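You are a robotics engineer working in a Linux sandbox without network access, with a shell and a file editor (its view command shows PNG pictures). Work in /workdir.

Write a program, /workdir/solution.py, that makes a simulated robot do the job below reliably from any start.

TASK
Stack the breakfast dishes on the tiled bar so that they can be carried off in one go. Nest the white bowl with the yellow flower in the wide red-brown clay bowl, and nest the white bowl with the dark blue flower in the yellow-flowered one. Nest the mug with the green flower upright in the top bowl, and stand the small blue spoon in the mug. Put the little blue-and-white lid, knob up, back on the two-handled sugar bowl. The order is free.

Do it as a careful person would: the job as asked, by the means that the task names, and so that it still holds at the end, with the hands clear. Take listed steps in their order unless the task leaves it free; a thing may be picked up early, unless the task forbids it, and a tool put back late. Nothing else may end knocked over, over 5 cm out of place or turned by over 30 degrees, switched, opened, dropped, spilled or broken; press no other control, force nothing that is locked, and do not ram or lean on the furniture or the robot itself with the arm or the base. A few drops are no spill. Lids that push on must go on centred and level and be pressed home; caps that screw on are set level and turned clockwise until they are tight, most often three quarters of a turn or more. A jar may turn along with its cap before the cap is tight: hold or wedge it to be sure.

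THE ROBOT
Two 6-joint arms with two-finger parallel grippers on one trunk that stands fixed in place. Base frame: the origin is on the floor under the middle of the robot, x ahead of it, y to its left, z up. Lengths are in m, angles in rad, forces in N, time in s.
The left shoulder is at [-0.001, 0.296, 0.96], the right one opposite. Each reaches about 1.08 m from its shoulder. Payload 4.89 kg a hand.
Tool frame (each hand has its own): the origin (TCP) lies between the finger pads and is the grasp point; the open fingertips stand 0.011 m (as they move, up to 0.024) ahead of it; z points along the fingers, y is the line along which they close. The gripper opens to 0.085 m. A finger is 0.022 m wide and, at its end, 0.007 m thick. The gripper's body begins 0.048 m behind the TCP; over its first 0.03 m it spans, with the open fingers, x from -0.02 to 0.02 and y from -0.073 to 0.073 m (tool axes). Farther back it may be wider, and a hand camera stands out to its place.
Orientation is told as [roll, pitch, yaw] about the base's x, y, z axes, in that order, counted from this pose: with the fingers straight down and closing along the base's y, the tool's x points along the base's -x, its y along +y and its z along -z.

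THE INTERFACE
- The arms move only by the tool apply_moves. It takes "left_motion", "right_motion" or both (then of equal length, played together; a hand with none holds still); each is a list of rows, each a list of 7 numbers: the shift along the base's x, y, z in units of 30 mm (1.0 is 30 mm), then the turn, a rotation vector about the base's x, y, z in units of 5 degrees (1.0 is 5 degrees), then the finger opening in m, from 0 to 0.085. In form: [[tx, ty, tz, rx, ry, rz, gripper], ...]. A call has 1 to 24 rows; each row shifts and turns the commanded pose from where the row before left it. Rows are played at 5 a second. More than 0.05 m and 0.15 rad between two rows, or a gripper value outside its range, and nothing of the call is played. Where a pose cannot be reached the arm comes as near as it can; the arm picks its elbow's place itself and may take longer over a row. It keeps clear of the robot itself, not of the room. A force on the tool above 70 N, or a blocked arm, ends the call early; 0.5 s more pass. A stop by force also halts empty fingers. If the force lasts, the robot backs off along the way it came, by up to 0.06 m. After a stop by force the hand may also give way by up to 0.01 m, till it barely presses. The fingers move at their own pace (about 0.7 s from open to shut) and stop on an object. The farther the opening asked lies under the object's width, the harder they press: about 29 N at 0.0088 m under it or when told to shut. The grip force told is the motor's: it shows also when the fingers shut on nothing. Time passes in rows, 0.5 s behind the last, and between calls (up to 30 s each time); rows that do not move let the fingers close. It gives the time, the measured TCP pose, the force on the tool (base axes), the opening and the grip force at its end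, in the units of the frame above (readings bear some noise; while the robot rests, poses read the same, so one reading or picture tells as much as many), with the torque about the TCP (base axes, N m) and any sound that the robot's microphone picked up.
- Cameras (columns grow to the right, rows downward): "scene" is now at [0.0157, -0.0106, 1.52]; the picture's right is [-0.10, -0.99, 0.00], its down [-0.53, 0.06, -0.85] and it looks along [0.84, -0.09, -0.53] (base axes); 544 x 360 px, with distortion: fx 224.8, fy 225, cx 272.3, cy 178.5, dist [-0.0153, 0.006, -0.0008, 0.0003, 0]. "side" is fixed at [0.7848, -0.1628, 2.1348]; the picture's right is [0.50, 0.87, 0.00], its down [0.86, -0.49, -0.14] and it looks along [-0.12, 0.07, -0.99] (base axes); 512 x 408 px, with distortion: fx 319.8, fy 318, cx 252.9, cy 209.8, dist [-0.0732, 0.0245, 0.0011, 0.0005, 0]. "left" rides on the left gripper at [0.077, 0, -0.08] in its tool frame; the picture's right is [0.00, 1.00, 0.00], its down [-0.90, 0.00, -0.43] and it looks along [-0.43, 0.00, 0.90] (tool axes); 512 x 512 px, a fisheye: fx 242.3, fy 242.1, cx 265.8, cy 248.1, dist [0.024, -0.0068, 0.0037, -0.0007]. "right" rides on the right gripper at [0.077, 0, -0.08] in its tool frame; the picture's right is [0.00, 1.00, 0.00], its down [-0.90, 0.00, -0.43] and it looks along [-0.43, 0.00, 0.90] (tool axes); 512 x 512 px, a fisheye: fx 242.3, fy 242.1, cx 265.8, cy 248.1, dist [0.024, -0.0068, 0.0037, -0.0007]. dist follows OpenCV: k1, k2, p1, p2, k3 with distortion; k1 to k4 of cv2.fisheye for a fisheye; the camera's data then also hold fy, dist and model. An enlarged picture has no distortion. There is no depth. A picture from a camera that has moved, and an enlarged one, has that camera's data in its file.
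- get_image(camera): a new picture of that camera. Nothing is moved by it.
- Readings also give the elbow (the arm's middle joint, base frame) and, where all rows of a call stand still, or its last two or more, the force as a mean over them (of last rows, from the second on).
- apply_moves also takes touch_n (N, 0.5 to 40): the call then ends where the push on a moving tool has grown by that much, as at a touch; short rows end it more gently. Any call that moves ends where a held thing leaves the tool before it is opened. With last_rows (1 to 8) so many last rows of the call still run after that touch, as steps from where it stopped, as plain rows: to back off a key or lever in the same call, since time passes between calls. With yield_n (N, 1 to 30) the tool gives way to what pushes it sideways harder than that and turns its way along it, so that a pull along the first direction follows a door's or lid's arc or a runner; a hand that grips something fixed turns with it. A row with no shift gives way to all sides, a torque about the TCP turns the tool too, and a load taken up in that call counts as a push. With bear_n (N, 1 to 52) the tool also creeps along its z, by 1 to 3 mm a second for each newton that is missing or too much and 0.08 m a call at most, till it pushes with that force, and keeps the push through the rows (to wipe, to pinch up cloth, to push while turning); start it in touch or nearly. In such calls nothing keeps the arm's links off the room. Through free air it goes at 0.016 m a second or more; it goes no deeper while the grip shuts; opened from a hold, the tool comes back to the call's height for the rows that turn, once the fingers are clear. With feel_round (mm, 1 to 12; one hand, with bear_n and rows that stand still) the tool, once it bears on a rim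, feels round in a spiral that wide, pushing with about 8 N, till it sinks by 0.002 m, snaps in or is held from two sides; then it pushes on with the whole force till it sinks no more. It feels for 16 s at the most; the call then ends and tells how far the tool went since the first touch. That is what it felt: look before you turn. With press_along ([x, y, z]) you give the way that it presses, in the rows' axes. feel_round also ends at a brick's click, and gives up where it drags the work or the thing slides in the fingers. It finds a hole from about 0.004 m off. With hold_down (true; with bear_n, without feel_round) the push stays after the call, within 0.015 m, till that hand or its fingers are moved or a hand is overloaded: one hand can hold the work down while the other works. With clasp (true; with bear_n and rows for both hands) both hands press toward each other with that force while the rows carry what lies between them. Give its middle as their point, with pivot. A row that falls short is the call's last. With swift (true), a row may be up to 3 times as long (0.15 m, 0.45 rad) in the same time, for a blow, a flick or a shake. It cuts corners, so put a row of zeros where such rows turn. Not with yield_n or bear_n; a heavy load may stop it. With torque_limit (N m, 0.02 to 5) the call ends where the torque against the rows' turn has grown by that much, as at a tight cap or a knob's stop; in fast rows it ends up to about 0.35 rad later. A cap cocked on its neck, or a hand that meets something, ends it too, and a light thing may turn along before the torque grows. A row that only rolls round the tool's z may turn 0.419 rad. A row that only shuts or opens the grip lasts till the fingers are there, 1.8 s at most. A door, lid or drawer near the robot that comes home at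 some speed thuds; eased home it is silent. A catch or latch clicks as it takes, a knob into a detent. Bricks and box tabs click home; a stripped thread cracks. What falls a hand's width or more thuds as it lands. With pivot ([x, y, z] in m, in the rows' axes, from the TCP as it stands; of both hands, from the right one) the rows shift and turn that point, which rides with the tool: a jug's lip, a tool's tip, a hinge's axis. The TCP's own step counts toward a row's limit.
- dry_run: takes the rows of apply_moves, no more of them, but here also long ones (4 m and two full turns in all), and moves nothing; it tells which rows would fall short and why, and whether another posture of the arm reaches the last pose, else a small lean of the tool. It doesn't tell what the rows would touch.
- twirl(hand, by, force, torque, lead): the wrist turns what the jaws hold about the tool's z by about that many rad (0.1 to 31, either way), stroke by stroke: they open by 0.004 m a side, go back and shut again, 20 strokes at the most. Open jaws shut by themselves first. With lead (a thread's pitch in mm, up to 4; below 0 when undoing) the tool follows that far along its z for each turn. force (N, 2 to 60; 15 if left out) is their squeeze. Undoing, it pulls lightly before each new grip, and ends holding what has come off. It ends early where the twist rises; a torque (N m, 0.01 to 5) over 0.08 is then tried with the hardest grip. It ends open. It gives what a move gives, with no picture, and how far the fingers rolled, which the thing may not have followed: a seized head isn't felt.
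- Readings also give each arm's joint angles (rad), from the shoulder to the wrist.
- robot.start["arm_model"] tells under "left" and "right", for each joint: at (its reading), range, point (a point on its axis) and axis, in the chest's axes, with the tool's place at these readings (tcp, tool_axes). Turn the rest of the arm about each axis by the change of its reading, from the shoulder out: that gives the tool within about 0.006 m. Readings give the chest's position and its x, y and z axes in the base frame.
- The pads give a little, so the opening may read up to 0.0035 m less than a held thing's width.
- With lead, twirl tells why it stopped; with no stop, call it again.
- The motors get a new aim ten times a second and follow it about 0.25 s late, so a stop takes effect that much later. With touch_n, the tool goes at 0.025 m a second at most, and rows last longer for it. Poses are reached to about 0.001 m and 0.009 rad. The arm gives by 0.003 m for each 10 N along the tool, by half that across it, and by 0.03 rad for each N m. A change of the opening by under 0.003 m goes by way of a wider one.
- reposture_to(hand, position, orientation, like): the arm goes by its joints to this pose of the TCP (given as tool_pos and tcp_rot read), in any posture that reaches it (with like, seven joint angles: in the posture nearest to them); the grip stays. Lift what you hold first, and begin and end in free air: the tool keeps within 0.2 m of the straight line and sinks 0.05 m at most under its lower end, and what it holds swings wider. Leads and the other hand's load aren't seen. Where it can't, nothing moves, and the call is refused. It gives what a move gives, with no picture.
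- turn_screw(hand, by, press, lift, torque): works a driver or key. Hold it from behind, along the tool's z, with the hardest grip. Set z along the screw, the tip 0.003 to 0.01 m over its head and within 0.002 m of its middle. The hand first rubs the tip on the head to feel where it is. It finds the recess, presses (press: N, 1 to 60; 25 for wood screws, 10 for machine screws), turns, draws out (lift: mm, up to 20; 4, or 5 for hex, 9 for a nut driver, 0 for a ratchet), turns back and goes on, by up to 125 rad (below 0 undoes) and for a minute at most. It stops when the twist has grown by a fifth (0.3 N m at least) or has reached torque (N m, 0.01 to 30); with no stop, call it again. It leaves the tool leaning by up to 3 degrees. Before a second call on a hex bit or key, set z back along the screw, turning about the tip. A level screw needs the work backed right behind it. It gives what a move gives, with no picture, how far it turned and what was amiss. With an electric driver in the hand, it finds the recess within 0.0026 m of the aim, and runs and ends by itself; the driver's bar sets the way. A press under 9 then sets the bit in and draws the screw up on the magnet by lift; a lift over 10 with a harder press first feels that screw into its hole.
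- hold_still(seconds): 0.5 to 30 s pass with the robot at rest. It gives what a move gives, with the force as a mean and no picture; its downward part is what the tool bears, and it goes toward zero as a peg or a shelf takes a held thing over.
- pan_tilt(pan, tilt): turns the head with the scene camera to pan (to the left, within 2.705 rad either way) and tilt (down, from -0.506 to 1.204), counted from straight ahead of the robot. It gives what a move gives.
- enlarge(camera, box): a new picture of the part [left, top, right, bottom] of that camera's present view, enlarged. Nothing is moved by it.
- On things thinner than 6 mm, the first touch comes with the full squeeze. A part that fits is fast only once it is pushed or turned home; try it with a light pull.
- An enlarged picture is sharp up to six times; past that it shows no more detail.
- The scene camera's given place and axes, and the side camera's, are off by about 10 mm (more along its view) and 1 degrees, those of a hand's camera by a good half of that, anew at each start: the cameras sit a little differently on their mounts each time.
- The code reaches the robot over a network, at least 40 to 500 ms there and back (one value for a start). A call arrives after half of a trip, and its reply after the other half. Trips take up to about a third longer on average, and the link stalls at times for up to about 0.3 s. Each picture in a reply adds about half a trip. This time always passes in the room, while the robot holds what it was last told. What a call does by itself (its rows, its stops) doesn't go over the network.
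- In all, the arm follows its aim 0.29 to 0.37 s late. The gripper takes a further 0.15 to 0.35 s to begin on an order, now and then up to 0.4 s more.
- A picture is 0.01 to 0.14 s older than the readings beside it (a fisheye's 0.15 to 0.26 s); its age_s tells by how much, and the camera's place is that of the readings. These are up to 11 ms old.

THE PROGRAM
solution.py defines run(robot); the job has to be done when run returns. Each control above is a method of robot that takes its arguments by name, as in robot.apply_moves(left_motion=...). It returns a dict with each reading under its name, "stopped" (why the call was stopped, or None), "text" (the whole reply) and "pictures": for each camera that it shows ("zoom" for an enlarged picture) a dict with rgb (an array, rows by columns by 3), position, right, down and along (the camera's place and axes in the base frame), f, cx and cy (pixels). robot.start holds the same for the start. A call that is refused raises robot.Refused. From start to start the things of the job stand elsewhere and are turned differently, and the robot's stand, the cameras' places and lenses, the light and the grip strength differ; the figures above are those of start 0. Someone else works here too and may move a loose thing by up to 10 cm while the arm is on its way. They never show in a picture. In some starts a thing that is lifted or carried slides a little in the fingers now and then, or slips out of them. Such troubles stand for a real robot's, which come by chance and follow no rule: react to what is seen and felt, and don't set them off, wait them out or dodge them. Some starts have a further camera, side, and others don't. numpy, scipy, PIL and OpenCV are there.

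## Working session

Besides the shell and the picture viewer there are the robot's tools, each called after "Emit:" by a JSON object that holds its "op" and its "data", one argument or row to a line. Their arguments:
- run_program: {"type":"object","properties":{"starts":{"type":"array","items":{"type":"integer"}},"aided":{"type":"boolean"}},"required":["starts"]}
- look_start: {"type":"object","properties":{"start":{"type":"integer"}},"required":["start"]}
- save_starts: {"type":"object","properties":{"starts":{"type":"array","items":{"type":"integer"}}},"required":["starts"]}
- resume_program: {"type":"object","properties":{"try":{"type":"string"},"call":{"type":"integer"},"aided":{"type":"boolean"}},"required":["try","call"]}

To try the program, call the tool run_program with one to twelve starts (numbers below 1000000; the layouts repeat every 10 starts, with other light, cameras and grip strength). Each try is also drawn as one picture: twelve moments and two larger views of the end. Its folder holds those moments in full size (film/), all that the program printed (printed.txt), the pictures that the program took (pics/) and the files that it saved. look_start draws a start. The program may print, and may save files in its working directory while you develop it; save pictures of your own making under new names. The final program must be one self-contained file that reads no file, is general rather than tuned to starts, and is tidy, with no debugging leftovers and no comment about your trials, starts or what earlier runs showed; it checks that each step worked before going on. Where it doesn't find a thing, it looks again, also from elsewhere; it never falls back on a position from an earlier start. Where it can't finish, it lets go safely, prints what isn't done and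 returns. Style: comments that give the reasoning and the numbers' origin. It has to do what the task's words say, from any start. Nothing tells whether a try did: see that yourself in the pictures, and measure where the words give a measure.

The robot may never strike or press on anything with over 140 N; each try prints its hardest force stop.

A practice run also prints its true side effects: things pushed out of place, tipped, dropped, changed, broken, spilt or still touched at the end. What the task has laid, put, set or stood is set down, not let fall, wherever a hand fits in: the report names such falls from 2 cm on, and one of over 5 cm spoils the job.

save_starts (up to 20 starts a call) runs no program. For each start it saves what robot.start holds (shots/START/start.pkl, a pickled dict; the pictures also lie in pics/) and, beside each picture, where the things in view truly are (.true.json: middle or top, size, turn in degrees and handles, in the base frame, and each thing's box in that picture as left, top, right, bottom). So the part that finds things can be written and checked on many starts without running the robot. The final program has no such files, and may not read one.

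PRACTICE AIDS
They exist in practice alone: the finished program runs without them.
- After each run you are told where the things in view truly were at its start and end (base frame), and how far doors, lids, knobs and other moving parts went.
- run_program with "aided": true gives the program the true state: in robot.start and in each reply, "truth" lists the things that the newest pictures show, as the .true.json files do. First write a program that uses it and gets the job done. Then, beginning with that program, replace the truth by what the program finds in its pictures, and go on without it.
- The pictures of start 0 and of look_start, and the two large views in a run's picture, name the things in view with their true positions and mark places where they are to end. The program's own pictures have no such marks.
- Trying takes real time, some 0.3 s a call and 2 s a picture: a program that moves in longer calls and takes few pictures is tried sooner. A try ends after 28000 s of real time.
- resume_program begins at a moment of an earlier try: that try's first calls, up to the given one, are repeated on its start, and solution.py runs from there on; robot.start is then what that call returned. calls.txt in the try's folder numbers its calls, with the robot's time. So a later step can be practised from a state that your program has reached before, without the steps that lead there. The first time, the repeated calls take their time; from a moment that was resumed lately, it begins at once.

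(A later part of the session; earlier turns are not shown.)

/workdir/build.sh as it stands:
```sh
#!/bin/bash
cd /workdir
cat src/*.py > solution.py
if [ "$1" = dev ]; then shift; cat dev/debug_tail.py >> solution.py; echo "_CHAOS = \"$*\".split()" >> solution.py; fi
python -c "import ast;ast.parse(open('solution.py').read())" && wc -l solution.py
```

```bash
cd /workdir && sed -n 1,300p src/70_job.py
```

```text
# ---------------------------------------------------------------------------
# The job
# ---------------------------------------------------------------------------

WORDS = {"clay": "clay bowl", "yellow": "yellow-flowered bowl", "blue": "blue-flowered bowl",
         "mug": "mug", "spoon": "spoon", "lid": "lid", "sugar": "sugar bowl"}
TWINS = {"yellow": "blue", "blue": "yellow"}  # alike but for their colours
# The likeness from which a close view is believed: midway between what the thing scores
# and what its model scores when laid a few centimetres beside it.
CONVINCING = {"clay": 0.45, "yellow": 0.53, "blue": 0.53, "mug": 0.45, "sugar": 0.56,
              "lid": 0.47, "spoon": 0.65}

PARKED = {"left": leaning((0.3, 0.42, 1.3), 0), "right": leaning((0.3, -0.42, 1.3), 0)}
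# Views that cover the bar from well above the dishes. Calibration needs them to differ both
# in turn and in lean. The left hand's first three show the ornaments from different sides.
SURVEY = {
    "left": [leaning((0.4, 0.62, 1.27), 0, 0.5), leaning((0.42, 0.33, 1.28), 0),
             leaning((0.47, 0.18, 1.28), 1.2, 0.7, -1.3), leaning((0.55, 0.1, 1.22), 0, 0, -1.9),
             leaning((0.72, 0.05, 1.22), -0.2, 0.4), leaning((0.6, 0.03, 1.17), 0, -0.3),
             leaning((0.5, 0.1, 1.2), 0, 0, 2.0)],
    "right": [leaning((0.55, -0.2, 1.22), 0, 0, 1.9), leaning((0.76, -0.2, 1.22), 0, 0.35),
              leaning((0.6, -0.15, 1.17), 0, -0.3), leaning((0.6, -0.2, 1.2), -1.0, -0.3),
              leaning((0.5, -0.2, 1.2), 0, 0, -2.0)],
}
# Other views, lower and evenly spread, for a thing that has not been found.
HUNT = {hand: [leaning((x, y, 1.19), 0, lean)
               for y in ys for x, lean in ((0.45, -0.2), (0.72, 0.15))]
        for hand, ys in (("left", (0.6, 0.35, 0.1)), ("right", (0.0, -0.2, -0.4)))}


class Job:
    def __init__(self, robot):
        self.robot = robot
        self.arms = {hand: Arm(robot, hand) for hand in HANDS}
        self.arm = self.arms["right"]  # the one at work; the other is parked
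        self.at = {}                   # where each resting thing was last seen
        self.missing = set(SHAPES)     # things that have to be looked for
        self.lost = set()              # things that no search has turned up
        self.done = set()              # things seen to rest where they belong
        self.handle = 0 * AZIMUTHS     # evidence for the mug's handle, in the mug's frame
        self.ornaments = []
        self.around = None             # the thing that the fingers are round, open or shut
        self.hold = None               # how they are meant to sit on it
        self.grip = None               # its pose in the tool's frame, while it is held
        self.portrait = None           # its looks just before it was taken
        self.goal = self.arm.pose      # where the hand was last sent
        self.failed_goals = []

    # -- Getting about --------------------------------------------------------

    def stack_of(self, name):
        """The thing, and all that is nested with it."""
        return [thing for thing, pose in self.at.items() if distance(pose, self.at[name]) < 0.04]

    def room(self, hand, handled=None, without=None):
        """The obstacles for one hand, with the other arm parked."""
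        other = HANDS[1 - HANDS.index(hand)]
        idle = body_balls(other, joints_for(other, PARKED[other]), 0.085)
        posts = self.ornaments + [MAST] + [Post((x, y), r, z - r, z + r) for x, y, z, r in idle]
        near = self.stack_of(handled) if handled else []
        things = {name: post_round(name, pose) for name, pose in self.at.items() if name != without}
        return Room(hand, posts + [post for name, post in things.items() if name not in near],
                    [post for name, post in things.items() if name in near])

    def try_travel(self, goal, clearance=-np.inf):
        """Go to a pose with whatever the hand holds. Tells whether there was a clear way."""
        arm, held, room = self.arm, self.grip is not None, self.room(self.arm.hand)
        load = transform(self.grip, SHAPES[self.around].bounds()) if held else None
        opening = max(arm.opening, arm.width)
        if room.judge(goal, opening, load)[1] < clearance:
            return False
        self.goal, path = goal, room.route(arm.pose, goal, opening, load)
        if path is not None:
            arm.follow(path, 0.026 if held else 0.038)
        return path is not None

    def travel(self, goal):
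        if not self.try_travel(goal):
            raise Setback(f"the {self.arm.hand} hand has no clear way")

    def ease(self):
        """From the end of its reach or a tight spot, where no route begins, step the hand out."""
        arm = self.arm
        steps = shift(*np.array(list(product((0, -0.04, 0.04), repeat=3))).T) @ arm.pose
        margin, gap, _ = self.room(arm.hand).judge(steps, arm.opening)
        if margin[0] < 0 or gap[0] < 0.008:
            comfort = np.minimum(margin, 0.1) + 5 * np.minimum(gap, 0.04)
            arm.slide(steps[np.argmax(comfort)], 0.005, touch=3)

    def park(self):
        if np.linalg.norm(step_between(self.arm.pose, PARKED[self.arm.hand])) > 0.03:
            self.travel(PARKED[self.arm.hand])

    def work_with(self, hand):
        if hand != self.arm.hand:
            self.park()
            self.arm = self.arms[hand]

    # -- Seeing ---------------------------------------------------------------

    def survey(self):
        """Calibrate both hand cameras, and find the ornaments and the dishes."""
        # Nothing is known yet of what stands on the bar, so keep above all that may.
        self.ornaments = [Post((0.7, 0.0), 1.0, BAR, BAR + 0.14)]
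        views = {}
        for hand, arm in self.arms.items():
            self.work_with(hand)
            shots = [(self.robot.start["pictures"][hand], *arm.read(self.robot.start))]
            shots += [arm.shoot() for pose in SURVEY[hand] if self.try_travel(pose)]
            arm.mount = calibrate([arm.develop(shot) for shot in shots])
            views[hand] = [arm.develop(shot) for shot in shots]
        self.robot.pan_tilt(pan=0.3, tilt=0.55)
        head = View(self.robot.get_image(camera="scene")["pictures"]["scene"])
        self.ornaments = find_ornaments(views["left"] + views["right"] + [head])
        for name in SHAPES:
            self.locate(name, views["left"][1:6] + views["right"][1:3])

    def look(self):
        """A view from the hand at work. What it holds is checked and hidden from the view."""
        arm, name = self.arm, self.around
        view = arm.develop(arm.shoot())
        if self.grip is None:
            return view
        if arm.width < self.hold.widths[0]:
            raise Setback(f"the {WORDS[name]} has left the fingers")
        # The pads fix it across the jaws; it may slide along them and swing between them.
        spread = np.array([0.004, 0.0015, 0.004, 0.05, 0.1, 0.03])
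        fits = []
        for scale, tries in ((1, 600), (2.5, 4000)):
            fits.append(refine(self.portrait, [view], arm.pose @ self.grip, scale * spread,
                               arm.pose @ shift(z=0.018), tries, steps=(0.004, 0.002)))
            if fits[-1][1] > 0.72:  # a thing rightly tracked scores 0.8 or more
                break
        pose, like = max(fits, key=lambda fit: fit[1])
        if like < 0.55:
            raise Setback(f"the {WORDS[name]} does not sit in the fingers as it should")
        self.grip = np.linalg.inv(arm.pose) @ pose
        view.hide(transform(pose, SHAPES[name].outline(margin=0.003)))
        return view

    def lies_flat(self, name):
        return self.at[name][2, 3] < BAR + 0.001 and tilt_of(self.at[name]) < 0.01

    def sight(self, name, view, settled=False):
        """Bring a resting thing's pose up to date. Tells whether it showed where it should.

        Height and tilt are left alone if it stands on the bar or is known to have settled.
        """
        shape = SHAPES[name]
        if name == "spoon" and distance(self.at[name], self.at["mug"]) < HANDLING[name].play:
            pose, like = standing_spoon([view], self.at["mug"])
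        else:
            spread = np.array([0.006, 0.006, 0.003, 0.05, 0.05, 0.1]) * shape.free
            if settled or self.lies_flat(name):
                spread[2:5] = 0
            pose, like = refine(shape, [view], self.at[name], spread, tries=200)
        if like < CONVINCING[name]:
            return False
        self.at[name] = pose
        if name == "mug":
            self.handle = self.handle + handle_evidence(view, pose)
        return True

    def fits_off_the_bar(self, name, views, area, upright):
        """How a thing may lie if it is nested or has fallen, given its fits upright on the bar."""
        shape, was, fits = SHAPES[name], self.at[name], []
        if name == "spoon":
            return [standing_spoon(views, self.at["mug"])] if "mug" in self.done else []
        if not self.lies_flat(name):
            fits += search(name, views, *area, was[2, 3])
            fits.append(refine(shape, views, was, [0.015, 0.015, 0.008, 0.15, 0.15, 0], tries=3000))
        if name == "mug":
            bowls = [(SHAPES[bowl], self.at[bowl]) for bowl in ("clay", *TWINS) if bowl in self.at]
            # Its painted wall scores 0.6 to 0.75; stripes and edges elsewhere up to 0.4.
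            fits += [fit for fit in tumbled_mug(views, *area, bowls) if fit[1] > 0.5]
        if name in TWINS:
            # On another's rim, a bowl leans by up to 30 degrees. It then fits poorly upright,
            # but at about the right place for its mouth.
            fits += [refine(shape, views, pose, [0.012, 0.012, 0.01, 0.25, 0.25, 0],
                            pose @ shift(z=0.045), 3000, steps=(0.008, 0.004, 0.002))
                     for pose, like in upright + fits if like < CONVINCING[name] + 0.1]
        return fits

    def sunk(self, name, pose):
        """Whether a pose lies in the target, under the seat: the target's paint passed for it."""
        handling = HANDLING.get(name)
        if handling is None or handling.target not in self.at:
            return False
        seat = self.at[handling.target] @ handling.seat
        return (distance(pose, seat) < SHAPES[handling.target].radius
                and pose[2, 3] < seat[2, 3] - max(handling.slack, 0.006))

    def locate(self, name, views, reach=None):
        """Search views for a thing, within reach of its last place or all over the bar."""
        was = self.at.get(name)
        area = [(c - reach, c + reach) for c in was[:2, 3]] if reach else (SEARCH_X, SEARCH_Y)
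        fits = search(name, views, *area, BAR)
        if was is not None:
            fits += self.fits_off_the_bar(name, views, area, fits)
        if name in TWINS:  # the better match names the bowl
            fits = [(pose, like) for pose, like in fits
                    if like > likeness(SHAPES[TWINS[name]], views, pose[None], 0.002)[0]]
        fits = [(pose, like) for pose, like in fits if not self.sunk(name, pose)]
        pose, like = max(fits, key=lambda fit: fit[1], default=(None, 0))
        if like < 0.9 * CONVINCING[name]:  # from afar, fine rings blur
            return False
        if name in self.done:
            for thing in self.stack_of(name):
                self.at[thing] = shift(*(pose - was)[:2, 3]) @ self.at[thing]
        self.at[name] = pose
        self.missing.discard(name)
        if name == "mug":
            self.handle = sum(handle_evidence(view, pose) for view in views)
        return True

    def look_round(self, name):
        """Look for a thing from several spots over its last place. Tells whether it was found."""
        print(f"Looking round for the {WORDS[name]}.")
        self.missing.add(name)
        middle, views = raised(self.arm.pose, 0.08), []
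        if self.grip is None:
            # The fingers point at the bar from 0.22 m, just short of the place so as not to
            # hide it. Only a leaning hand reaches the far side of the bar.
            x, y, _ = self.at[name][:3, 3] - SHOULDER * (1, -1 if self.arm.hand == "left" else 1, 1)
            lean = np.interp(np.hypot(x, y), (0.55, 0.95), (0, 0.7))
            middle = (leaning((*self.at[name][:2, 3], BAR), np.arctan2(y, x), lean)
                      @ shift(-0.05, 0, -0.22))
        for x, y in ((0, 0), (0, 0.09), (-0.09, 0), (0, -0.09), (0.09, 0)):
            if self.try_travel(shift(x, y) @ middle, clearance=0.02):
                views.append(self.look())
                # Someone may have moved it by 0.1 m; after a fall it may roll twice as far.
                if len(views) > 1 and self.locate(name, views, reach=0.22):
                    return True
        return False

    def check(self, name, view, settled=False):
        """Bring a resting thing's pose up to date, from the view or else by looking round."""
        if not (self.sight(name, view, settled) or self.look_round(name)):
            raise Setback(f"the {WORDS[name]} is not near its last place")

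    def confirm(self, name, settled=False):
        """Tells whether a resting thing is still where it was, and keeps the hand there if so."""
        was, here = self.at[name], self.arm.pose
        self.check(name, self.look(), settled)
        stayed = np.linalg.norm(step_between(was, self.at[name]) / ((0.015,) * 3 + (0.3,) * 3)) < 1
        if stayed and self.arm.pose is not here:
            self.travel(here)
        return stayed

    def hunt(self, name):
        """Look for a thing with empty hands: at its last place, then twice over the whole bar."""
        if name in self.at and self.look_round(name):
            return
        hands = sorted(HANDS, key=lambda hand: hand != self.arm.hand)
        for hand, roll in zip(hands + hands[::-1], (0, 0, 1.5, 1.5)):
            self.work_with(hand)
            views = [self.look() for pose in HUNT[hand]
                     if self.try_travel(pose @ turn("z", roll), clearance=0.02)]
            if views and self.locate(name, views):
                return
        self.lost.add(name)
        raise Setback(f"the {WORDS[name]} is nowhere to be seen")

    def seated(self, name):
        """Whether the thing was last seen resting properly in its target."""
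        handling, pose = HANDLING[name], self.at[name]
        target = self.at[handling.target]
        if name == "spoon":
            return distance(pose, target) < handling.play and tilt_of(pose) > 0.6
        x, y, z = (np.linalg.inv(target @ handling.seat) @ pose)[:3, 3]
        return (np.hypot(x, y) < handling.play and abs(z) < handling.slack
                and tilt_of(pose) < np.radians(8))

    # -- Planning -------------------------------------------------------------

    def dislike(self, tools):
        """A cost for coming near a pose at which something has gone wrong before."""
        scale = [0.2, 0.2, 0.2, 0.5, 0.5, 0.5]
        return sum(1.5 * np.exp(-((step_between(tools, goal) / scale) ** 2).sum(-1))
                   for goal in self.failed_goals)

    def placings(self, name, grip, spins=AZIMUTHS):
        """The tool's poses 25 mm over the rim and in the seat, for each turn round the target.

        The thing is set level, even if its target stands a little askew.
        """
        target, seat = HANDLING[name].target, HANDLING[name].seat
        lowest = transform(seat, SHAPES[name].bounds())[:, 2].min()
        axis = shift(*(self.at[target] @ shift(z=lowest))[:3, 3]) @ shift(z=-lowest)
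        seats = axis @ turn("z", spins) @ seat @ np.linalg.inv(grip)
        return raised(seats, SHAPES[target].height + 0.025 - lowest), seats

    def placing_costs(self, hand, name, grip, starts):
        """The cost of each of those turns (last axis), coming from each of the tool's starts."""
        target = HANDLING[name].target
        hovers, seats = self.placings(name, grip)
        cost = self.room(hand, target, without=name).cost(
            np.stack([hovers, seats, backed_off(seats)], 1), HANDLING[name].holds[0].release)
        rim = self.at[target][2, 3] + SHAPES[target].height
        cost[seats[:, 2, 3] < rim + 0.01] = np.inf  # the fingers would be wedged in the target
```

```bash
cd /workdir && sed -n 300,560p src/70_job.py; sed -n 128,168p src/40_shapes.py; cat dev/debug_tail.py
```

```text
        cost[seats[:, 2, 3] < rim + 0.01] = np.inf  # the fingers would be wedged in the target
        twist = abs(joints_for(hand, starts)[..., 5, None] - joints_for(hand, seats)[:, 5])
        return cost + self.dislike(hovers) + 0.1 * np.nan_to_num(twist)

    def choose_hold(self, name):
        """The hand and the hold that best suit both taking and placing, or None."""
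        pose, best, least = self.at[name], None, np.inf
        azimuths = np.zeros(1) if name == "spoon" else AZIMUTHS
        off_handle = np.arccos(np.cos(azimuths - AZIMUTHS[np.argmax(self.handle)]))
        for hand, hold in product(HANDS, HANDLING[name].holds):
            if len(self.stack_of(name)) > 1:  # in a stack, there is little room for a finger
                hold = hold._replace(opening=min(hold.release + 0.006, hold.opening))
            holds = turn("z", azimuths) @ hold.tool
            tools = pose @ holds
            stations = np.stack([tools, backed_off(tools), raised(tools, 0.05)], 1)
            cost = hold.cost + self.room(hand, name, without=name).cost(stations, hold.opening)
            cost[off_handle < hold.off_handle - 1e-6] = np.inf
            if not np.isfinite(cost).any():
                continue
            # Placing costs 1 to 5. A hold that can't place it is a last resort, to move it on.
            placing = self.placing_costs(hand, name, np.linalg.inv(hold.tool), tools).min(1)
            cost += np.minimum(placing, 10) + self.dislike(backed_off(tools))
            cost += 50 * (tools[:, 2, 3].max() - tools[:, 2, 3])  # the high side, if it is askew
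            camera = (tools @ shift(0.077, 0, -0.08))[:, 2, 3]  # from low down it sees little paint
            cost += 60 * np.maximum(post_round(name, pose).top + 0.025 - camera, 0)
            cost += max(pose[1, 3] * (1 if hand == "right" else -1), 0)  # reaching across
            if distance(self.arm.pose, pose) < 0.2 and self.arm.pose[2, 3] < BAR + 0.2:
                turned = np.linalg.norm(step_between(tools, self.arm.pose)[:, 3:], axis=1)
                cost += 0.3 * turned if hand == self.arm.hand else 0.5  # one hand is at it already
            if cost.min() < least:
                best, least = (hand, hold._replace(tool=holds[np.argmin(cost)])), cost.min()
        return best

    # -- Taking and placing ---------------------------------------------------

    def drag_spoon(self):
        """Draw a hemmed-in spoon 70 mm into the open, under the lower edge of the shut fingers."""
        ways = -0.07 * np.c_[np.cos(AZIMUTHS), np.sin(AZIMUTHS)]  # the hand leans this way too
        best, least = None, np.inf
        for hand, x, lean, roll in product(HANDS, (-0.055, 0, 0.05), (0.3, 0.7), (0, np.pi)):
            room = self.room(hand, without="spoon")
            spot = (self.at["spoon"] @ shift(x, 0, 0.012))[:3, 3]
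            starts = leaning(spot, AZIMUTHS, lean) @ shift(-0.011, 0, -0.024) @ turn("z", roll)
            ends = np.clip(spot[:2] + ways, *INLAND)
            moves = shift(*(ends - spot[:2]).T)
            cost = (room.cost(np.stack([backed_off(starts), starts, moves @ starts], 1), 0)
                    + self.dislike(backed_off(starts))
                    - 50 * gap_between(np.c_[ends, 0 * ends + (BAR, 0)][:, None], room.posts))
            if cost.min() < least:
                best, least = (hand, starts[np.argmin(cost)], moves[np.argmin(cost)]), cost.min()
        if best is not None:
            hand, start, move = best
            self.work_with(hand)
            arm = self.arm
            arm.opening = 0
            self.travel(backed_off(start))
            arm.trim(start)
            if arm.slide(raised(start, -0.016), 0.001, touch=2):
                pressed = raised(arm.pose, -0.0015)  # 5 N, by the arm's give
                arm.follow(np.array([arm.pose, pressed, move @ pressed]), 0.004)
            self.withdraw()

    def approach(self, name):
        """Set the open fingers round the thing. Tells whether it was still as it was seen."""
        choice = self.choose_hold(name)
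        if choice is None:
            self.missing.add(name)
            if name == "spoon":
                self.drag_spoon()
            raise Setback(f"no hand could get at the {WORDS[name]} where it lay")
        hand, self.hold = choice
        self.work_with(hand)
        arm, handle = self.arm, AZIMUTHS[np.argmax(self.handle)]
        arm.opening = self.hold.opening
        self.travel(backed_off(self.at[name] @ self.hold.tool))
        if not self.confirm(name):
            return False
        if name == "mug" and np.cos(handle - AZIMUTHS[np.argmax(self.handle)]) < 0.97:
            return False
        # In, ready to stop at a touch, and a last look before the fingers shut.
        planned, self.around = self.at[name], name
        goal = planned @ self.hold.tool
        arm.trim(backed_off(goal, 0.05 if name == "mug" else 0.04))
        if arm.slide(raised(goal, 0.005 if name == "spoon" else 0), 0.005, touch=2.5):
            raise Setback(f"the fingers met something on their way to the {WORDS[name]}")
        view = self.look()
        if not self.sight(name, view) or distance(planned, self.at[name]) > 0.005:
            self.failed_goals.append(self.goal)
            self.withdraw()
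            return False
        shape = SHAPES[name]
        self.portrait = shape if name == "spoon" else Portrait(shape, view, self.at[name])
        return True

    def take(self, name):
        if not any(self.approach(name) for _ in range(4)):
            raise Setback(f"the fingers could not be set round the {WORDS[name]}")
        arm, goal = self.arm, self.at[name] @ self.hold.tool
        if name == "spoon":  # only 3 mm thick: the fingertips have to be right on the bar
            arm.trim(raised(goal, 0.004))
            arm.slide(raised(goal, -0.006), 0.001, touch=2)
        else:
            arm.trim(goal)
        arm.fingers(0)
        if not self.hold.widths[0] < arm.width < self.hold.widths[1]:
            raise Setback(f"the fingers shut to {1000 * arm.width:.0f} mm on the {WORDS[name]}")
        self.grip = taken = np.linalg.inv(arm.pose) @ self.at.pop(name)
        arm.slide(raised(arm.pose, 0.035), 0.008)
        self.look()
        # In a sound grip, what lies between the pads stays there to within a millimetre or so.
        slid = (self.grip @ np.linalg.inv(taken) @ shift(z=0.018))[2, 3] - 0.018
        if slid > 0.005:
            raise Setback(f"the {WORDS[name]} has slid {1000 * slid:.0f} mm out of the fingers")

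    def lower(self, name, spin):
        """Lower the held thing from over its target. Tells whether it touched down in its seat."""
        arm, handling = self.arm, HANDLING[name]
        hover, seat = self.placings(name, self.grip, spin)
        arm.trim(hover)
        if arm.slide(raised(seat, 0.014), 0.005, touch=2):
            return False
        if name != "spoon":  # which is out of sight by now, and has room to spare
            self.sight(handling.target, self.look(), settled=True)
            _, seat = self.placings(name, self.grip, spin)
            if distance(arm.pose, seat) > 0.01:
                return False
            arm.trim(raised(seat, 0.011))
        touched = arm.slide(raised(seat, -0.004 - handling.slack), 0.0015, touch=1.7)
        return touched and arm.pose[2, 3] - seat[2, 3] < handling.slack

    def carry(self, name):
        """Take the held thing to over its target. Gives the turn that it arrives in."""
        arm = self.arm
        cost = self.placing_costs(arm.hand, name, self.grip, arm.pose)
        for spin in AZIMUTHS[np.argsort(cost)[:np.isfinite(cost).sum()]]:
            hover = self.placings(name, self.grip, spin)[0]
            # With the spoon's tip over it, the mug would be at the very edge of the picture.
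            if self.try_travel(backed_off(hover) if name == "spoon" else hover):
                return spin
        self.set_down(MIDDLE)
        raise Setback(f"the {WORDS[name]} needs another hold to reach its place")

    def place(self, name):
        target = HANDLING[name].target
        for _ in range(4):
            spin = self.carry(name)
            if self.confirm(target, settled=True):
                if self.lower(name, spin):
                    return self.let_go(self.arm.pose)
                print(f"The {WORDS[name]} did not touch down in its seat.")
                self.failed_goals.append(self.goal)
                self.arm.slide(self.placings(name, self.grip, spin)[0], 0.008)
        raise Setback(f"the {WORDS[name]} would not go into the {WORDS[target]}")

    def let_go(self, tool):
        """Release the held thing, which is taken to rest where that pose of the tool puts it."""
        self.at[self.around], self.grip = tool @ self.grip, None
        self.arm.loosen(self.hold.release)
        self.withdraw()

    def withdraw(self):
        """Draw the open fingers out the way they point, slowly at first."""
        tool, self.around = self.arm.pose, None
        self.arm.slide(backed_off(tool, 0.025), 0.005)
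        self.arm.slide(backed_off(tool))

    def set_down(self, near):
        """Stand the held thing, by touch, on a free spot of the bar as near as may be to (x, y)."""
        arm, name, room = self.arm, self.around, self.room(self.arm.hand)
        pose, steps = arm.pose @ self.grip, np.linspace(-0.15, 0.15, 7)
        x, y, spin = np.array(list(product(steps, steps, AZIMUTHS))).T
        spots = np.clip(pose[:2, 3] + np.c_[x, y], *INLAND)
        tools = shift(*spots.T, BAR) @ turn("z", spin) @ np.linalg.inv(self.grip)
        balls = np.c_[spots, np.full((len(spots), 2), (BAR, SHAPES[name].reach))]
        gap = gap_between(balls[:, None], room.posts)
        cost = (room.cost(np.stack([tools, backed_off(tools)], 1), self.hold.release)
                + np.where(gap > 0.01, 0.03 / np.maximum(gap, 0.01), np.inf)
                + 20 * np.linalg.norm(spots - near, axis=1)
                + np.linalg.norm(step_between(arm.pose, tools)[:, 3:], axis=1))
        for goal in tools[np.argsort(cost)[:min(np.isfinite(cost).sum(), 20)]]:
            if self.try_travel(raised(goal, 0.03)):
                break
        else:  # hemmed in: straight down
            goal = raised(arm.pose, BAR - pose[2, 3])
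        arm.slide(raised(goal, -0.02), 0.0025, touch=2)
        if arm.pose[2, 3] > goal[2, 3] + 0.012:  # on its side, or on top of something
            goal = arm.pose
            self.missing.add(name)
        self.let_go(goal)

    def recover(self):
        """Empty and free the hand after a setback."""
        name, arm = self.around, self.arm
        if name is None:
            return
        if self.grip is not None:
            pose, handling = arm.pose @ self.grip, HANDLING[name]
            if arm.width > 0.001:
                return self.set_down(pose[:2, 3])
            # It has fallen: onto the bar, or perhaps into its target.
            target = self.at[handling.target]
            caught = distance(pose, target) < SHAPES[handling.target].radius + 0.02
            self.at[name] = target @ handling.seat if caught else shift(*pose[:2, 3], BAR)
            self.grip = None
            self.missing.add(name)
        arm.fingers(self.hold.opening)
        self.withdraw()

    def step(self, name):
        """Put one thing where it belongs, and see that it rests there."""
        target = HANDLING[name].target
        for thing in (target, name):
            if thing in self.missing:
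                self.hunt(thing)
        if not self.seated(name):
            self.take(name)
            self.place(name)
            view = self.look()
            if name == "spoon":  # it is judged against the mug, which it might have upset
                self.check(target, view)
            self.check(name, view)
            if target in self.done and not self.seated(target):
                self.done.remove(target)
        if not self.seated(name):
            raise Setback(f"the {WORDS[name]} does not rest in the {WORDS[target]} as it should")
        self.done.add(name)

    def attempt(self, action, *things):
        """Tells whether the action went through."""
        try:
            self.recover()
            self.ease()
            action(*things)
            return True
        except Setback as setback:
            print(f"Setback: {setback}.")
            self.failed_goals.append(self.goal)
            return False

    def work(self):
        if any(self.attempt(self.survey) for _ in range(3)):
            tries = dict.fromkeys(HANDLING, 12)
            while True:
                # A stack is built from the bottom: nothing goes on a dish that has yet to move.
                due = [name for name, handling in HANDLING.items()
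                       if name not in self.done and tries[name]
                       and not self.lost & {name, handling.target}
                       and (handling.target in self.done or handling.target not in HANDLING)]
                if not due:
                    break
                tries[due[0]] -= 1
                self.attempt(self.step, due[0])
        if not any(self.attempt(self.park) for _ in range(4)):
            print(f"The {self.arm.hand} hand could not be parked.")
        for name, handling in HANDLING.items():
            state = "Done" if name in self.done else "NOT done"
            print(f"{state}: {WORDS[name]} to {WORDS[handling.target]}.")


def run(robot):
    Job(robot).work()

SHAPES = {
    "clay": Round([(0, 14), (7.8, 13.8, (0.78, 0.44, 0.18)), (12.5, 13.5, (0.64, 0.43, 0.21)),
                   (38.5, 14, (0.5, 0.42, 0.19)), (46.5, 13.8, (0.73, 0.42, 0.23)),
                   (88, 48, (0.72, 0.42, 0.24)), (94.5, 49.8, (0.91, 0.48, 0.26)),
                   (102.2, 49.8, (0.73, 0.78, 0.78))], mouth=(94.5, 50)),
    "yellow": white_bowl(flower=(0.9, 0.76, 0.53), ring=(0.62, 0.66, 0.8), ink=(0.23, 0.31, 0.6)),
    "blue": white_bowl(flower=(0.48, 0.48, 0.54), ring=(0.63, 0.63, 0.69), ink=(0.21, 0.22, 0.41)),
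    "mug": Round([(19.5, 3.7), (28.5, 5.5, grey(0.67)), (33, 6, grey(0.57)), (34, 30, grey(0.72)),
                  (34.5, 60.5, (0.78, 0.76, 0.73)), (36.5, 91.5, (0.83, 0.8, 0.78)),
                  (38.5, 90.5, grey(1.14)), (39.5, 87.3, grey(1.0)),
                  (40.5, 82.3, (0.73, 0.37, 0.23)), (40.5, 80, (0.86, 0.81, 0.71)),
                  (40.8, 74.5, (0.69, 0.79, 0.7)), (39.8, 67, (0.91, 0.96, 0.86)),
                  (37.3, 20, (0.78, 0.83, 0.71)), (38.3, 10.5, (0.92, 0.92, 0.85)),
                  (37.7, 6.5, (0.77, 0.51, 0.38)), (35.5, 0.5, grey(0.92))],
                 mouth=(36.5, 90.5), handles=77),
    "sugar": Round([(43.5, 67.8), (45.5, 89.5, (1.4, 1.39, 1.29)), (48.4, 88, (1.5, 1.49, 1.39)),
                    (52.2, 78, (0.56, 0.58, 0.77)), (53.7, 73.8, (0.2, 0.2, 0.41)),
                    (54, 70.5, (0.87, 0.87, 0.95)), (56.5, 66, (0.55, 0.54, 0.59)),
                    (61.5, 55.2, grey(0.92)), (56.5, 29.5, grey(0.64)), (54.5, 23, grey(0.73)),
                    (48, 10.5, grey(0.69))], mouth=(45.5, 89.5), handles=82),
    "lid": Round([(0, 64.5), (13.5, 66, grey(0.97)), (17.5, 60.5, grey(1.0)),
                  (10, 53.5, grey(0.84)), (9.5, 49.5, grey(0.9)), (19.3, 47.5, grey(1.25)),
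                  (20.7, 44.8, (0.48, 0.51, 0.68)), (31.5, 41.5, grey(1.02)),
                  (32.6, 38, (0.51, 0.51, 0.58)), (36.8, 35.4, grey(1.17)),
                  (46, 17.5, (0.43, 0.43, 0.55)), (47.2, 12.5, grey(0.95)),
                  (46.8, 8.9, (0.52, 0.52, 0.64)), (45.2, 7.2, grey(0.75))]),
    "spoon": Spoon(),
}


@lru_cache(maxsize=32)
def probes(shape, step):
    """The shape's probes, the matrix of a running mean along a line, and its whole contrast."""
    points, normals, paint, known = shape.probes(step)
    rings = np.arange(points.shape[2])
    smooth = np.exp(-0.5 * ((rings[:, None] - rings) / 4.0) ** 2)
    known = np.broadcast_to(known, points.shape[:-1])
    contrast = (edges(paint, known.mean(1)[..., None], smooth) ** 2).sum()
    return [np.float32(a) for a in (points, normals, paint, known, smooth, contrast + 1e-6)]



# ---- development recorder (not part of the program) ----
import pickle as _pickle, time as _time, traceback as _traceback, sys as _sys
np.set_printoptions(suppress=True)
_LOG = open("trace.txt", "w", buffering=1)
_STATE = {"truth": [], "time": 0, "n": 0, "pic": -1}
_RECORD = open("record.pkl", "wb")
def _note(*a):
    print(f"[{_STATE['n']:3d} {_STATE['time']:5.1f}]", *a, file=_LOG)
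_plain_print = print
def print(*a, **k):
    if k: return _plain_print(*a, **k)
    _plain_print(*a); _note("PRINT", *a)
class _Robot:
    def __init__(s, r):
        s._r = r; s.start = r.start; s.Refused = r.Refused; _pickle.dump(("start", {}, r.start), _RECORD)
    def __getattr__(s, n):
        def call(**k):
            if _STATE["n"] > 360: raise SystemError("call limit")
            if n == "apply_moves" and _STATE.pop("drop", None):
                key = [q for q in k if q.endswith("_motion")][0]; rows = k[key]
                cut = int(_STATE["rng"].integers(max(2, len(rows) - 8) if _STATE.pop("late", 0) else 2, max(len(rows) - 2, 3))); _note("CHAOS drop at row", cut, "of", len(rows))
                call(**{key: rows[:cut] + [r[:6] + [_STATE["open"]] for r in (rows + [[0.0] * 7] * 4)[cut:cut + 4]]})
                return dict(call(**{key: [[0.0] * 7] * 3}), stopped="the held thing left the tool (practice drop)")
            rep = getattr(s._r, n)(**k); _STATE["n"] += 1
            _STATE["time"] = rep.get("time", _STATE["time"])
            _pickle.dump((n, k, rep), _RECORD); _RECORD.flush()
            if rep.get("pictures"): _STATE["truth"] = rep.get("truth", []); _STATE["pic"] = _STATE["n"]
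            if n == "apply_moves":
                h = "left" if "left_motion" in k else "right"
                _note(h, len(k[h + "_motion"]), "rows", k.get("touch_n", ""), rep[h + "_tool_pos"], "F", rep.get(h + "_mean force", rep[h + "_force"]), "T", rep[h + "_ft_torque"], "w", rep[h + "_grip_width"], rep[h + "_finger_force"], (rep["stopped"] or "")[:90], rep.get("sound") or rep.get("sounds") or "")
            return rep
        return call
_NAMES = dict(clay="clay bowl", yellow="talavera bowl", blue="talavera bowl", mug="talavera mug", sugar="sugar bowl", lid="sugar bowl lid", spoon="enamel spoon")
_MID = dict(clay=.025, yellow=.029, blue=.029, mug=.004, sugar=.045, lid=.034, spoon=.002)
def _vs_truth(name, pose):
    p = (pose @ shift(z=_MID[name]))[:3, 3]; key = "top" if name == "mug" else "centre"
    T = [t for t in _STATE["truth"] if t["name"] == _NAMES[name] and key in t]
    out = f"at {np.round(pose[:3, 3], 4)} tilt {np.degrees(tilt_of(pose)):.1f}"
    if T:
        t = min(T, key=lambda t: np.linalg.norm(p - t[key])); out += f" ERR {np.round((p - t[key]) * 1e3, 1)} truetilt {t.get('tilt', [u.get('tilt') for u in _STATE['truth'] if u['name'] == t['name']][0])}"
    return out
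_refine = refine
_FITS = open("fits.pkl", "wb")
def refine(shape, views, start, spread, pivot=None, tries=0, **k):
    k.update(pivot=pivot, tries=tries)
    pose, like = _refine(shape, views, start, spread, **k)
    name = [n for n, v in SHAPES.items() if v is getattr(shape, "shape", shape)][0]
    caller = _sys._getframe(1).f_code.co_name
    if caller != "best_fits" or like > .4:
        _note("  fit", caller, name, f"{like:.2f}", _vs_truth(name, pose))
    if caller != "best_fits":
        _pickle.dump(dict(pic=_STATE["pic"], caller=caller, name=name, start=start, spread=spread, k=k, pose=pose, like=like, cam=views[-1].pose, clear=np.packbits(views[-1].clear)), _FITS); _FITS.flush()
    return pose, like
_calibrate = calibrate
def calibrate(views):
    m = _calibrate(views); _note("mount", np.round(step_between(np.eye(4), m) * 1e3, 1), len(views)); return m
_find_ornaments = find_ornaments
def find_ornaments(views):
    a = _find_ornaments(views); _note("ornaments", len(a), len(a[0][0]), np.round(np.min(a[0][0], 0), 2), np.round(a[1][0], 3) if len(a) > 1 else None); return a
_standing = standing_spoon
def standing_spoon(views, mug):
    p, l = _standing(views, mug); _note("  standing", f"{l:.2f}", _vs_truth("spoon", p)); return p, l
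_lower = Job.lower
def _lower2(self, name, spin):
    if name + "@" in _CHAOS:
        _CHAOS.remove(name + "@"); a = _STATE["rng"].uniform(0, 7); d = _STATE["rng"].uniform(.05, .09)
        self.arm.trim(shift(d * np.cos(a), d * np.sin(a)) @ self.placings(name, self.grip, spin)[0]); _note("CHAOS drop aside", round(d, 3))
        self.arm.fingers(min(self.arm.width + .02, .085)); self.arm.fingers(0)
        raise Setback("practice drop")
    ok = _lower(self, name, spin); seat = self.placings(name, self.grip, spin)[1]
    _note("LOWER", name, ok, "high", round((self.arm.pose[2, 3] - seat[2, 3]) * 1e3, 1), "spin", round(np.degrees(spin)), "droop", round(np.degrees(np.linalg.norm(step_between(np.linalg.inv(self.grip), _STATE["hold"])[3:])), 1))
    if ok and name == "lid" and _PRESS:
        p = self.arm.pose; self.arm.slide(raised(p, -0.012), 0.001, touch=20); _note("PRESS", round((self.arm.pose[2, 3] - p[2, 3]) * 1e3, 1)); self.arm.slide(p, 0.002)
    return ok
_PRESS = False
Job.lower = _lower2
_choose = Job.choose_hold
def _choose2(self, name):
    c = _choose(self, name)
    if name == "spoon" and "drag" in _CHAOS: _CHAOS.remove("drag"); c = None
    if c is None: _note("HOLD none", name); return None
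    h, hold = c; t = self.at[name] @ hold.tool; _STATE["hold"] = hold.tool
    _note("HOLD", name, h, "lean", round(np.degrees(np.arccos(np.clip(-t[2, 2], -1, 1)))), "rel", round(np.degrees(np.arccos(np.clip(-hold.tool[2, 2], -1, 1)))), "az", round(np.degrees(np.arctan2(hold.tool[1, 3], hold.tool[0, 3]))), "handle", 10 * np.argmax(self.handle), "joints", np.round(joints_for(h, t), 1)); return h, hold
Job.choose_hold = _choose2
_seated = Job.seated
def _seated2(self, name):
    ok = _seated(self, name); off = np.linalg.inv(self.at[HANDLING[name].target] @ HANDLING[name].seat) @ self.at[name]
    if distance(self.at[name], self.at[HANDLING[name].target]) < .05: _note("SEATED", name, ok, np.round(off[:3, 3] * 1e3, 1), round(np.degrees(tilt_of(self.at[name])), 1))
    return ok
Job.seated = _seated2
_carry = Job.carry
def _carry2(self, name):
    if name == "spoon" and "beside" in _CHAOS:
        _CHAOS.remove("beside"); room = self.room(self.arm.hand); c = self.at["clay"]; rng = _STATE["rng"]
        for _ in range(300):
            a = rng.uniform(0, 7); d = rng.uniform(.125, .142)
            sp = shift(*c[:3, 3]) @ turn("z", a) @ shift(x=d) @ turn("z", rng.choice([-1, 1]) * np.pi / 2 + rng.uniform(-.15, .15))
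            goal = raised(sp @ np.linalg.inv(self.grip), .045)
            if sp[0, 3] > .47 and self.try_travel(goal, clearance=-.0): break
            if sp[0, 3] > .47 and self.try_travel(raised(goal, .03), clearance=0): break
        _note("CHAOS drop beside", round(d, 3)); self.arm.fingers(.03); self.arm.fingers(0)
        raise Setback("practice drop")
    if name + "+" in _CHAOS:
        _CHAOS.remove(name + "+"); _CHAOS.append(name); _STATE["late"] = 1
    if name in _CHAOS:
        _CHAOS.remove(name); _STATE["drop"] = True; _STATE["open"] = min(self.arm.width + 0.012, 0.085)
    elif "t" + name in _CHAOS:  # believe the target to be where it is not: as if it had been moved
        _CHAOS.remove("t" + name); target = HANDLING[name].target; group = self.stack_of(target)
        others = self.ornaments + [post_round(n, q) for n, q in self.at.items() if n not in group]
        for _ in range(100):
            a = _STATE["rng"].uniform(0, 7); d = shift(*(_STATE["rng"].uniform(.05, .1) * np.array([np.cos(a), np.sin(a)])))
            p = transform(d @ self.at[group[0]], SHAPES[group[0]].bounds())
            if gap_between(np.c_[p, 0 * p[:, 0]], others) > .02 and (d @ self.at[target])[0, 3] > .45:
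                for n in group: self.at[n] = d @ self.at[n]
                _note("CHAOS target", target, np.round(d[:2, 3], 3)); break
    return _carry(self, name)
Job.carry = _carry2
_ease = Job.ease
def _ease2(self):
    p = self.arm.pose; _ease(self)
    if self.arm.pose is not p: _note("EASE", np.round(step_between(p, self.arm.pose)[:3], 3))
Job.ease = _ease2
_set_down = Job.set_down
def _set_down2(self, near):
    name = self.around; _note("SETDOWN", name); _set_down(self, near); _note("  set at", np.round(self.at[name][:3, 3], 3))
Job.set_down = _set_down2
_run = run
def run(robot):
    _STATE["rng"] = np.random.default_rng(int(robot.start["pictures"]["scene"]["rgb"].sum()))
    t = _time.process_time()
    try:
        _run(_Robot(robot))
    finally:
        import resource; _note("cpu", round(_time.process_time() - t), "MB", resource.getrusage(0).ru_maxrss // 1024)
```

```bash
cd /workdir && ./build.sh && python -m pyflakes solution.py 2>&1 | head; python -c "import solution" && mkdir -p keep && cp solution.py keep/solution_clean1.py && md5sum solution.py; df -h /workdir | tail -1; ls
```

```text
1665 solution.py
python3.13: No module named pyflakes
4cd69c45700c0dc0bbaeeceef67bddaa  solution.py
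/dev/vda        252G  3.2G   78G   4% /
build.sh
dev
keep
lay.py
pics
runs
shots
solution.py
src
start0
```

Emit:
{"op": "run_program", "data": {
  "starts": [120,121,122,123,124,125]
}}

```text
start 120: the program ran to its end; ended at 314 s after 143 calls; force stops 0; side effects: none; picture: runs/021_start120/film.png
truly, at the start (base frame, m): talavera bowl middle [0.583, -0.306, 0.969], turned 35.0 degrees; talavera bowl middle [0.972, -0.276, 0.969], turned -37.0 degrees; talavera mug middle [0.47, 0.207, 0.986], turned -172.0 degrees; enamel spoon middle [0.664, 0.338, 0.942], turned -129.0 degrees; talavera mug top [0.487, 0.209, 0.944], turned -172.0 degrees; sugar bowl lid middle [0.94, -0.026, 0.974], turned -15.0 degrees; sugar bowl middle [0.922, 0.153, 0.985], turned -34.0 degrees; clay bowl middle [0.598, -0.053, 0.965], turned 18.0 degrees
truly, at the end (base frame, m): talavera bowl middle [0.597, -0.052, 0.983], turned 44.0 degrees; talavera bowl middle [0.598, -0.052, 0.998], turned -16.0 degrees; talavera mug middle [0.581, -0.048, 1.031], turned 169.0 degrees; enamel spoon middle [0.607, -0.055, 1.045], turned 162.0 degrees; talavera mug top [0.598, -0.051, 0.989], turned 169.0 degrees; sugar bowl lid middle [0.922, 0.154, 1.058], turned -5.0 degrees; sugar bowl middle [0.922, 0.153, 0.985], turned -34.0 degrees
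Looking round for the spoon.
Done: yellow-flowered bowl to clay bowl.
Done: blue-flowered bowl to yellow-flowered bowl.
Done: lid to sugar bowl.
Done: mug to blue-flowered bowl.
Done: spoon to mug.

start 121: the program ran to its end; ended at 347 s after 132 calls; force stops 0; side effects: none; picture: runs/021_start121/film.png
truly, at the start (base frame, m): talavera bowl middle [0.514, -0.31, 0.969], turned 178.0 degrees; talavera bowl middle [0.923, -0.308, 0.969], turned -117.0 degrees; talavera mug middle [0.659, 0.197, 0.986], turned 26.0 degrees; enamel spoon middle [0.552, 0.242, 0.942], turned 83.0 degrees; talavera mug top [0.643, 0.19, 0.944], turned 26.0 degrees; sugar bowl lid middle [0.905, -0.069, 0.974], turned -66.0 degrees; sugar bowl middle [0.994, 0.22, 0.985], turned 90.0 degrees; clay bowl middle [0.543, -0.029, 0.965], turned 17.0 degrees
truly, at the end (base frame, m): talavera bowl middle [0.542, -0.029, 0.983], turned -172.0 degrees; talavera bowl middle [0.543, -0.025, 0.998], turned -88.0 degrees; talavera mug middle [0.56, -0.024, 1.031], turned 5.0 degrees; enamel spoon middle [0.549, -0.034, 1.046], turned 129.0 degrees; talavera mug top [0.543, -0.025, 0.989], turned 5.0 degrees; sugar bowl lid middle [0.993, 0.22, 1.058], turned -46.0 degrees; sugar bowl middle [0.994, 0.22, 0.985], turned 90.0 degrees
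Looking round for the mug.
Done: yellow-flowered bowl to clay bowl.
Done: blue-flowered bowl to yellow-flowered bowl.
Done: lid to sugar bowl.
Done: mug to blue-flowered bowl.
Done: spoon to mug.

start 122: the program ran to its end; ended at 314 s after 129 calls; force stops 0; side effects: none; picture: runs/021_start122/film.png
truly, at the start (base frame, m): talavera bowl middle [0.507, -0.23, 0.969], turned -59.0 degrees; talavera bowl middle [0.962, -0.083, 0.969], turned -95.0 degrees; talavera mug middle [0.464, 0.529, 0.986], turned 123.0 degrees; enamel spoon middle [0.507, 0.696, 0.942], turned 114.0 degrees; talavera mug top [0.473, 0.514, 0.944], turned 123.0 degrees; sugar bowl lid middle [0.733, 0.017, 0.974], turned 123.0 degrees; sugar bowl middle [0.973, 0.247, 0.985], turned 85.0 degrees; clay bowl middle [0.464, 0.099, 0.965], turned 0.0 degrees
truly, at the end (base frame, m): talavera bowl middle [0.463, 0.099, 0.983], turned -59.0 degrees; talavera bowl middle [0.464, 0.1, 0.998], turned -65.0 degrees; talavera mug middle [0.467, 0.116, 1.031], turned 80.0 degrees; enamel spoon middle [0.463, 0.089, 1.045], turned 83.0 degrees; talavera mug top [0.464, 0.1, 0.989], turned 80.0 degrees; sugar bowl lid middle [0.973, 0.247, 1.058], turned 143.0 degrees; sugar bowl middle [0.973, 0.247, 0.985], turned 85.0 degrees
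Done: yellow-flowered bowl to clay bowl.
Done: blue-flowered bowl to yellow-flowered bowl.
Done: lid to sugar bowl.
Done: mug to blue-flowered bowl.
Done: spoon to mug.

start 123: the program ran to its end; ended at 367 s after 150 calls; force stops 0; side effects: clay bowl was pushed out of place; picture: runs/021_start123/film.png
truly, at the start (base frame, m): talavera bowl middle [0.625, -0.32, 0.969], turned -5.0 degrees; talavera bowl middle [1.04, -0.299, 0.969], turned 51.0 degrees; talavera mug middle [0.688, 0.18, 0.986], turned -45.0 degrees; enamel spoon middle [0.588, 0.431, 0.942], turned 176.0 degrees; talavera mug top [0.676, 0.192, 0.944], turned -45.0 degrees; sugar bowl lid middle [0.931, -0.096, 0.974], turned -102.0 degrees; sugar bowl middle [0.973, 0.194, 0.985], turned 167.0 degrees; clay bowl middle [0.664, -0.113, 0.965], turned -83.0 degrees
truly, at the end (base frame, m): talavera bowl middle [0.679, -0.003, 0.983], turned -87.0 degrees; talavera bowl middle [0.683, -0.004, 0.998], turned 82.0 degrees; talavera mug middle [0.691, -0.019, 1.031], turned -63.0 degrees; enamel spoon middle [0.691, -0.009, 1.045], turned 148.0 degrees; talavera mug top [0.684, -0.004, 0.989], turned -63.0 degrees; sugar bowl lid middle [0.972, 0.196, 1.058], turned -63.0 degrees; sugar bowl middle [0.973, 0.194, 0.985], turned 167.0 degrees
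Looking round for the clay bowl.
Looking round for the spoon.
Done: yellow-flowered bowl to clay bowl.
Done: blue-flowered bowl to yellow-flowered bowl.
Done: lid to sugar bowl.
Done: mug to blue-flowered bowl.
Done: spoon to mug.

start 124: the program ran to its end; ended at 353 s after 162 calls; force stops 0; side effects: none; picture: runs/021_start124/film.png
truly, at the start (base frame, m): talavera bowl middle [0.533, -0.268, 0.969], turned -125.0 degrees; talavera bowl middle [0.839, -0.201, 0.969], turned 94.0 degrees; talavera mug middle [0.563, 0.283, 0.986], turned 35.0 degrees; enamel spoon middle [0.523, 0.51, 0.942], turned -76.0 degrees; talavera mug top [0.549, 0.273, 0.944], turned 35.0 degrees; sugar bowl lid middle [0.804, -0.005, 0.974], turned -98.0 degrees; sugar bowl middle [0.897, 0.159, 0.985], turned -142.0 degrees; clay bowl middle [0.506, -0.02, 0.965], turned -90.0 degrees; ceramic elephant middle [0.722, 0.553, 1.041], turned -66.0 degrees
truly, at the end (base frame, m): talavera bowl middle [0.506, -0.02, 0.983], turned -104.0 degrees; talavera bowl middle [0.504, -0.019, 0.998], turned 113.0 degrees; talavera mug middle [0.52, -0.02, 1.032], turned -2.0 degrees; enamel spoon middle [0.511, -0.025, 1.046], turned 148.0 degrees; talavera mug top [0.505, -0.019, 0.989], turned -2.0 degrees; sugar bowl lid middle [0.897, 0.16, 1.058], turned -88.0 degrees; sugar bowl middle [0.897, 0.159, 0.985], turned -142.0 degrees
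Looking round for the mug.
Setback: the spoon has left the fingers.
Looking round for the spoon.
Done: yellow-flowered bowl to clay bowl.
Done: blue-flowered bowl to yellow-flowered bowl.
Done: lid to sugar bowl.
Done: mug to blue-flowered bowl.
Done: spoon to mug.

start 125: the program ran to its end; ended at 420 s after 193 calls; force stops 0; side effects: none; picture: runs/021_start125/film.png
truly, at the start (base frame, m): talavera bowl middle [0.638, -0.335, 0.969], turned 97.0 degrees; talavera bowl middle [0.958, -0.366, 0.969], turned -159.0 degrees; talavera mug middle [0.447, 0.32, 0.986], turned -169.0 degrees; enamel spoon middle [0.632, 0.292, 0.942], turned -135.0 degrees; talavera mug top [0.464, 0.323, 0.944], turned -169.0 degrees; sugar bowl lid middle [0.851, -0.161, 0.974], turned 122.0 degrees; sugar bowl middle [0.936, 0.116, 0.985], turned -51.0 degrees; clay bowl middle [0.588, -0.115, 0.965], turned -105.0 degrees
truly, at the end (base frame, m): talavera bowl middle [0.587, -0.115, 0.983], turned 131.0 degrees; talavera bowl middle [0.588, -0.114, 0.998], turned -138.0 degrees; talavera mug middle [0.574, -0.106, 1.032], turned 151.0 degrees; enamel spoon middle [0.592, -0.129, 1.048], turned 100.0 degrees; talavera mug top [0.589, -0.112, 0.99], turned 151.0 degrees; sugar bowl lid middle [0.937, 0.116, 1.058], turned 152.0 degrees; sugar bowl middle [0.936, 0.116, 0.985], turned -51.0 degrees
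Looking round for the yellow-flowered bowl.
Setback: the yellow-flowered bowl has slid 6 mm out of the fingers.
Setback: the yellow-flowered bowl has slid 7 mm out of the fingers.
Setback: stopped in row 17 (left hand): the held thing left the tool; the commanded pose is now the measured one.
Looking round for the spoon.
Done: yellow-flowered bowl to clay bowl.
Done: blue-flowered bowl to yellow-flowered bowl.
Done: lid to sugar bowl.
Done: mug to blue-flowered bowl.
Done: spoon to mug.
```

```bash
cd /workdir; ls runs/021_start123 runs/021_start123/pics | head -80; head -60 runs/021_start123/calls.txt | cut -c1-260
```

```text
runs/021_start123:
calls.txt
film
film.png
pics
printed.txt
solution.py

runs/021_start123/pics:
000_left.json
000_left.png
000_right.json
000_right.png
000_scene.json
000_scene.png
000_side.json
000_side.png
004_left.json
004_left.png
006_left.json
006_left.png
009_left.json
009_left.png
012_left.json
012_left.png
015_left.json
015_left.png
017_left.json
017_left.png
020_left.json
020_left.png
024_right.json
024_right.png
027_right.json
027_right.png
030_right.json
030_right.png
033_right.json
033_right.png
035_right.json
035_right.png
038_scene.json
038_scene.png
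042_right.json
042_right.png
047_right.json
047_right.png
051_right.json
051_right.png
054_right.json
054_right.png
056_right.json
056_right.png
059_right.json
059_right.png
062_right.json
062_right.png
067_right.json
067_right.png
074_right.json
074_right.png
078_right.json
078_right.png
081_right.json
081_right.png
086_right.json
086_right.png
088_right.json
088_right.png
092_right.json
092_right.png
099_right.json
099_right.png
104_left.json
104_left.png
109_left.json
109_left.png
113_left.json
113_left.png
116_left.json
1 2.9 s apply_moves
2 7.1 s apply_moves
3 7.5 s get_image
4 10.7 s apply_moves
5 11.1 s get_image
6 14.1 s apply_moves
7 14.5 s get_image
8 19.6 s apply_moves
9 19.9 s get_image
10 24.7 s apply_moves
11 25.1 s get_image
12 28.1 s apply_moves
13 28.5 s get_image
14 33.7 s apply_moves
15 34.0 s get_image
16 44.1 s apply_moves
17 49.0 s apply_moves
18 49.3 s get_image
19 54.3 s apply_moves
20 54.7 s get_image
21 57.4 s apply_moves
22 57.7 s get_image
23 61.1 s apply_moves
24 61.5 s get_image
25 65.1 s apply_moves
26 65.4 s get_image
27 70.0 s pan_tilt
28 70.4 s get_image
29 104.3 s apply_moves
30 107.9 s apply_moves
31 108.3 s get_image
32 111.1 s apply_moves
33 112.7 s apply_moves
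34 115.7 s apply_moves
35 116.0 s get_image
36 118.4 s apply_moves
37 120.8 s apply_moves
38 121.1 s get_image
39 124.9 s apply_moves
40 125.3 s get_image
41 128.8 s apply_moves
42 129.1 s get_image
43 131.7 s apply_moves
44 132.1 s get_image
45 139.5 s apply_moves
46 139.9 s get_image
47 142.3 s apply_moves
48 143.9 s apply_moves
49 147.3 s apply_moves
50 147.6 s get_image
51 149.7 s apply_moves
52 152.4 s apply_moves
53 154.4 s apply_moves
54 157.0 s apply_moves
55 159.3 s apply_moves
56 159.7 s get_image
57 164.2 s apply_moves
58 168.2 s apply_moves
59 168.5 s get_image
60 171.3 s apply_moves
```

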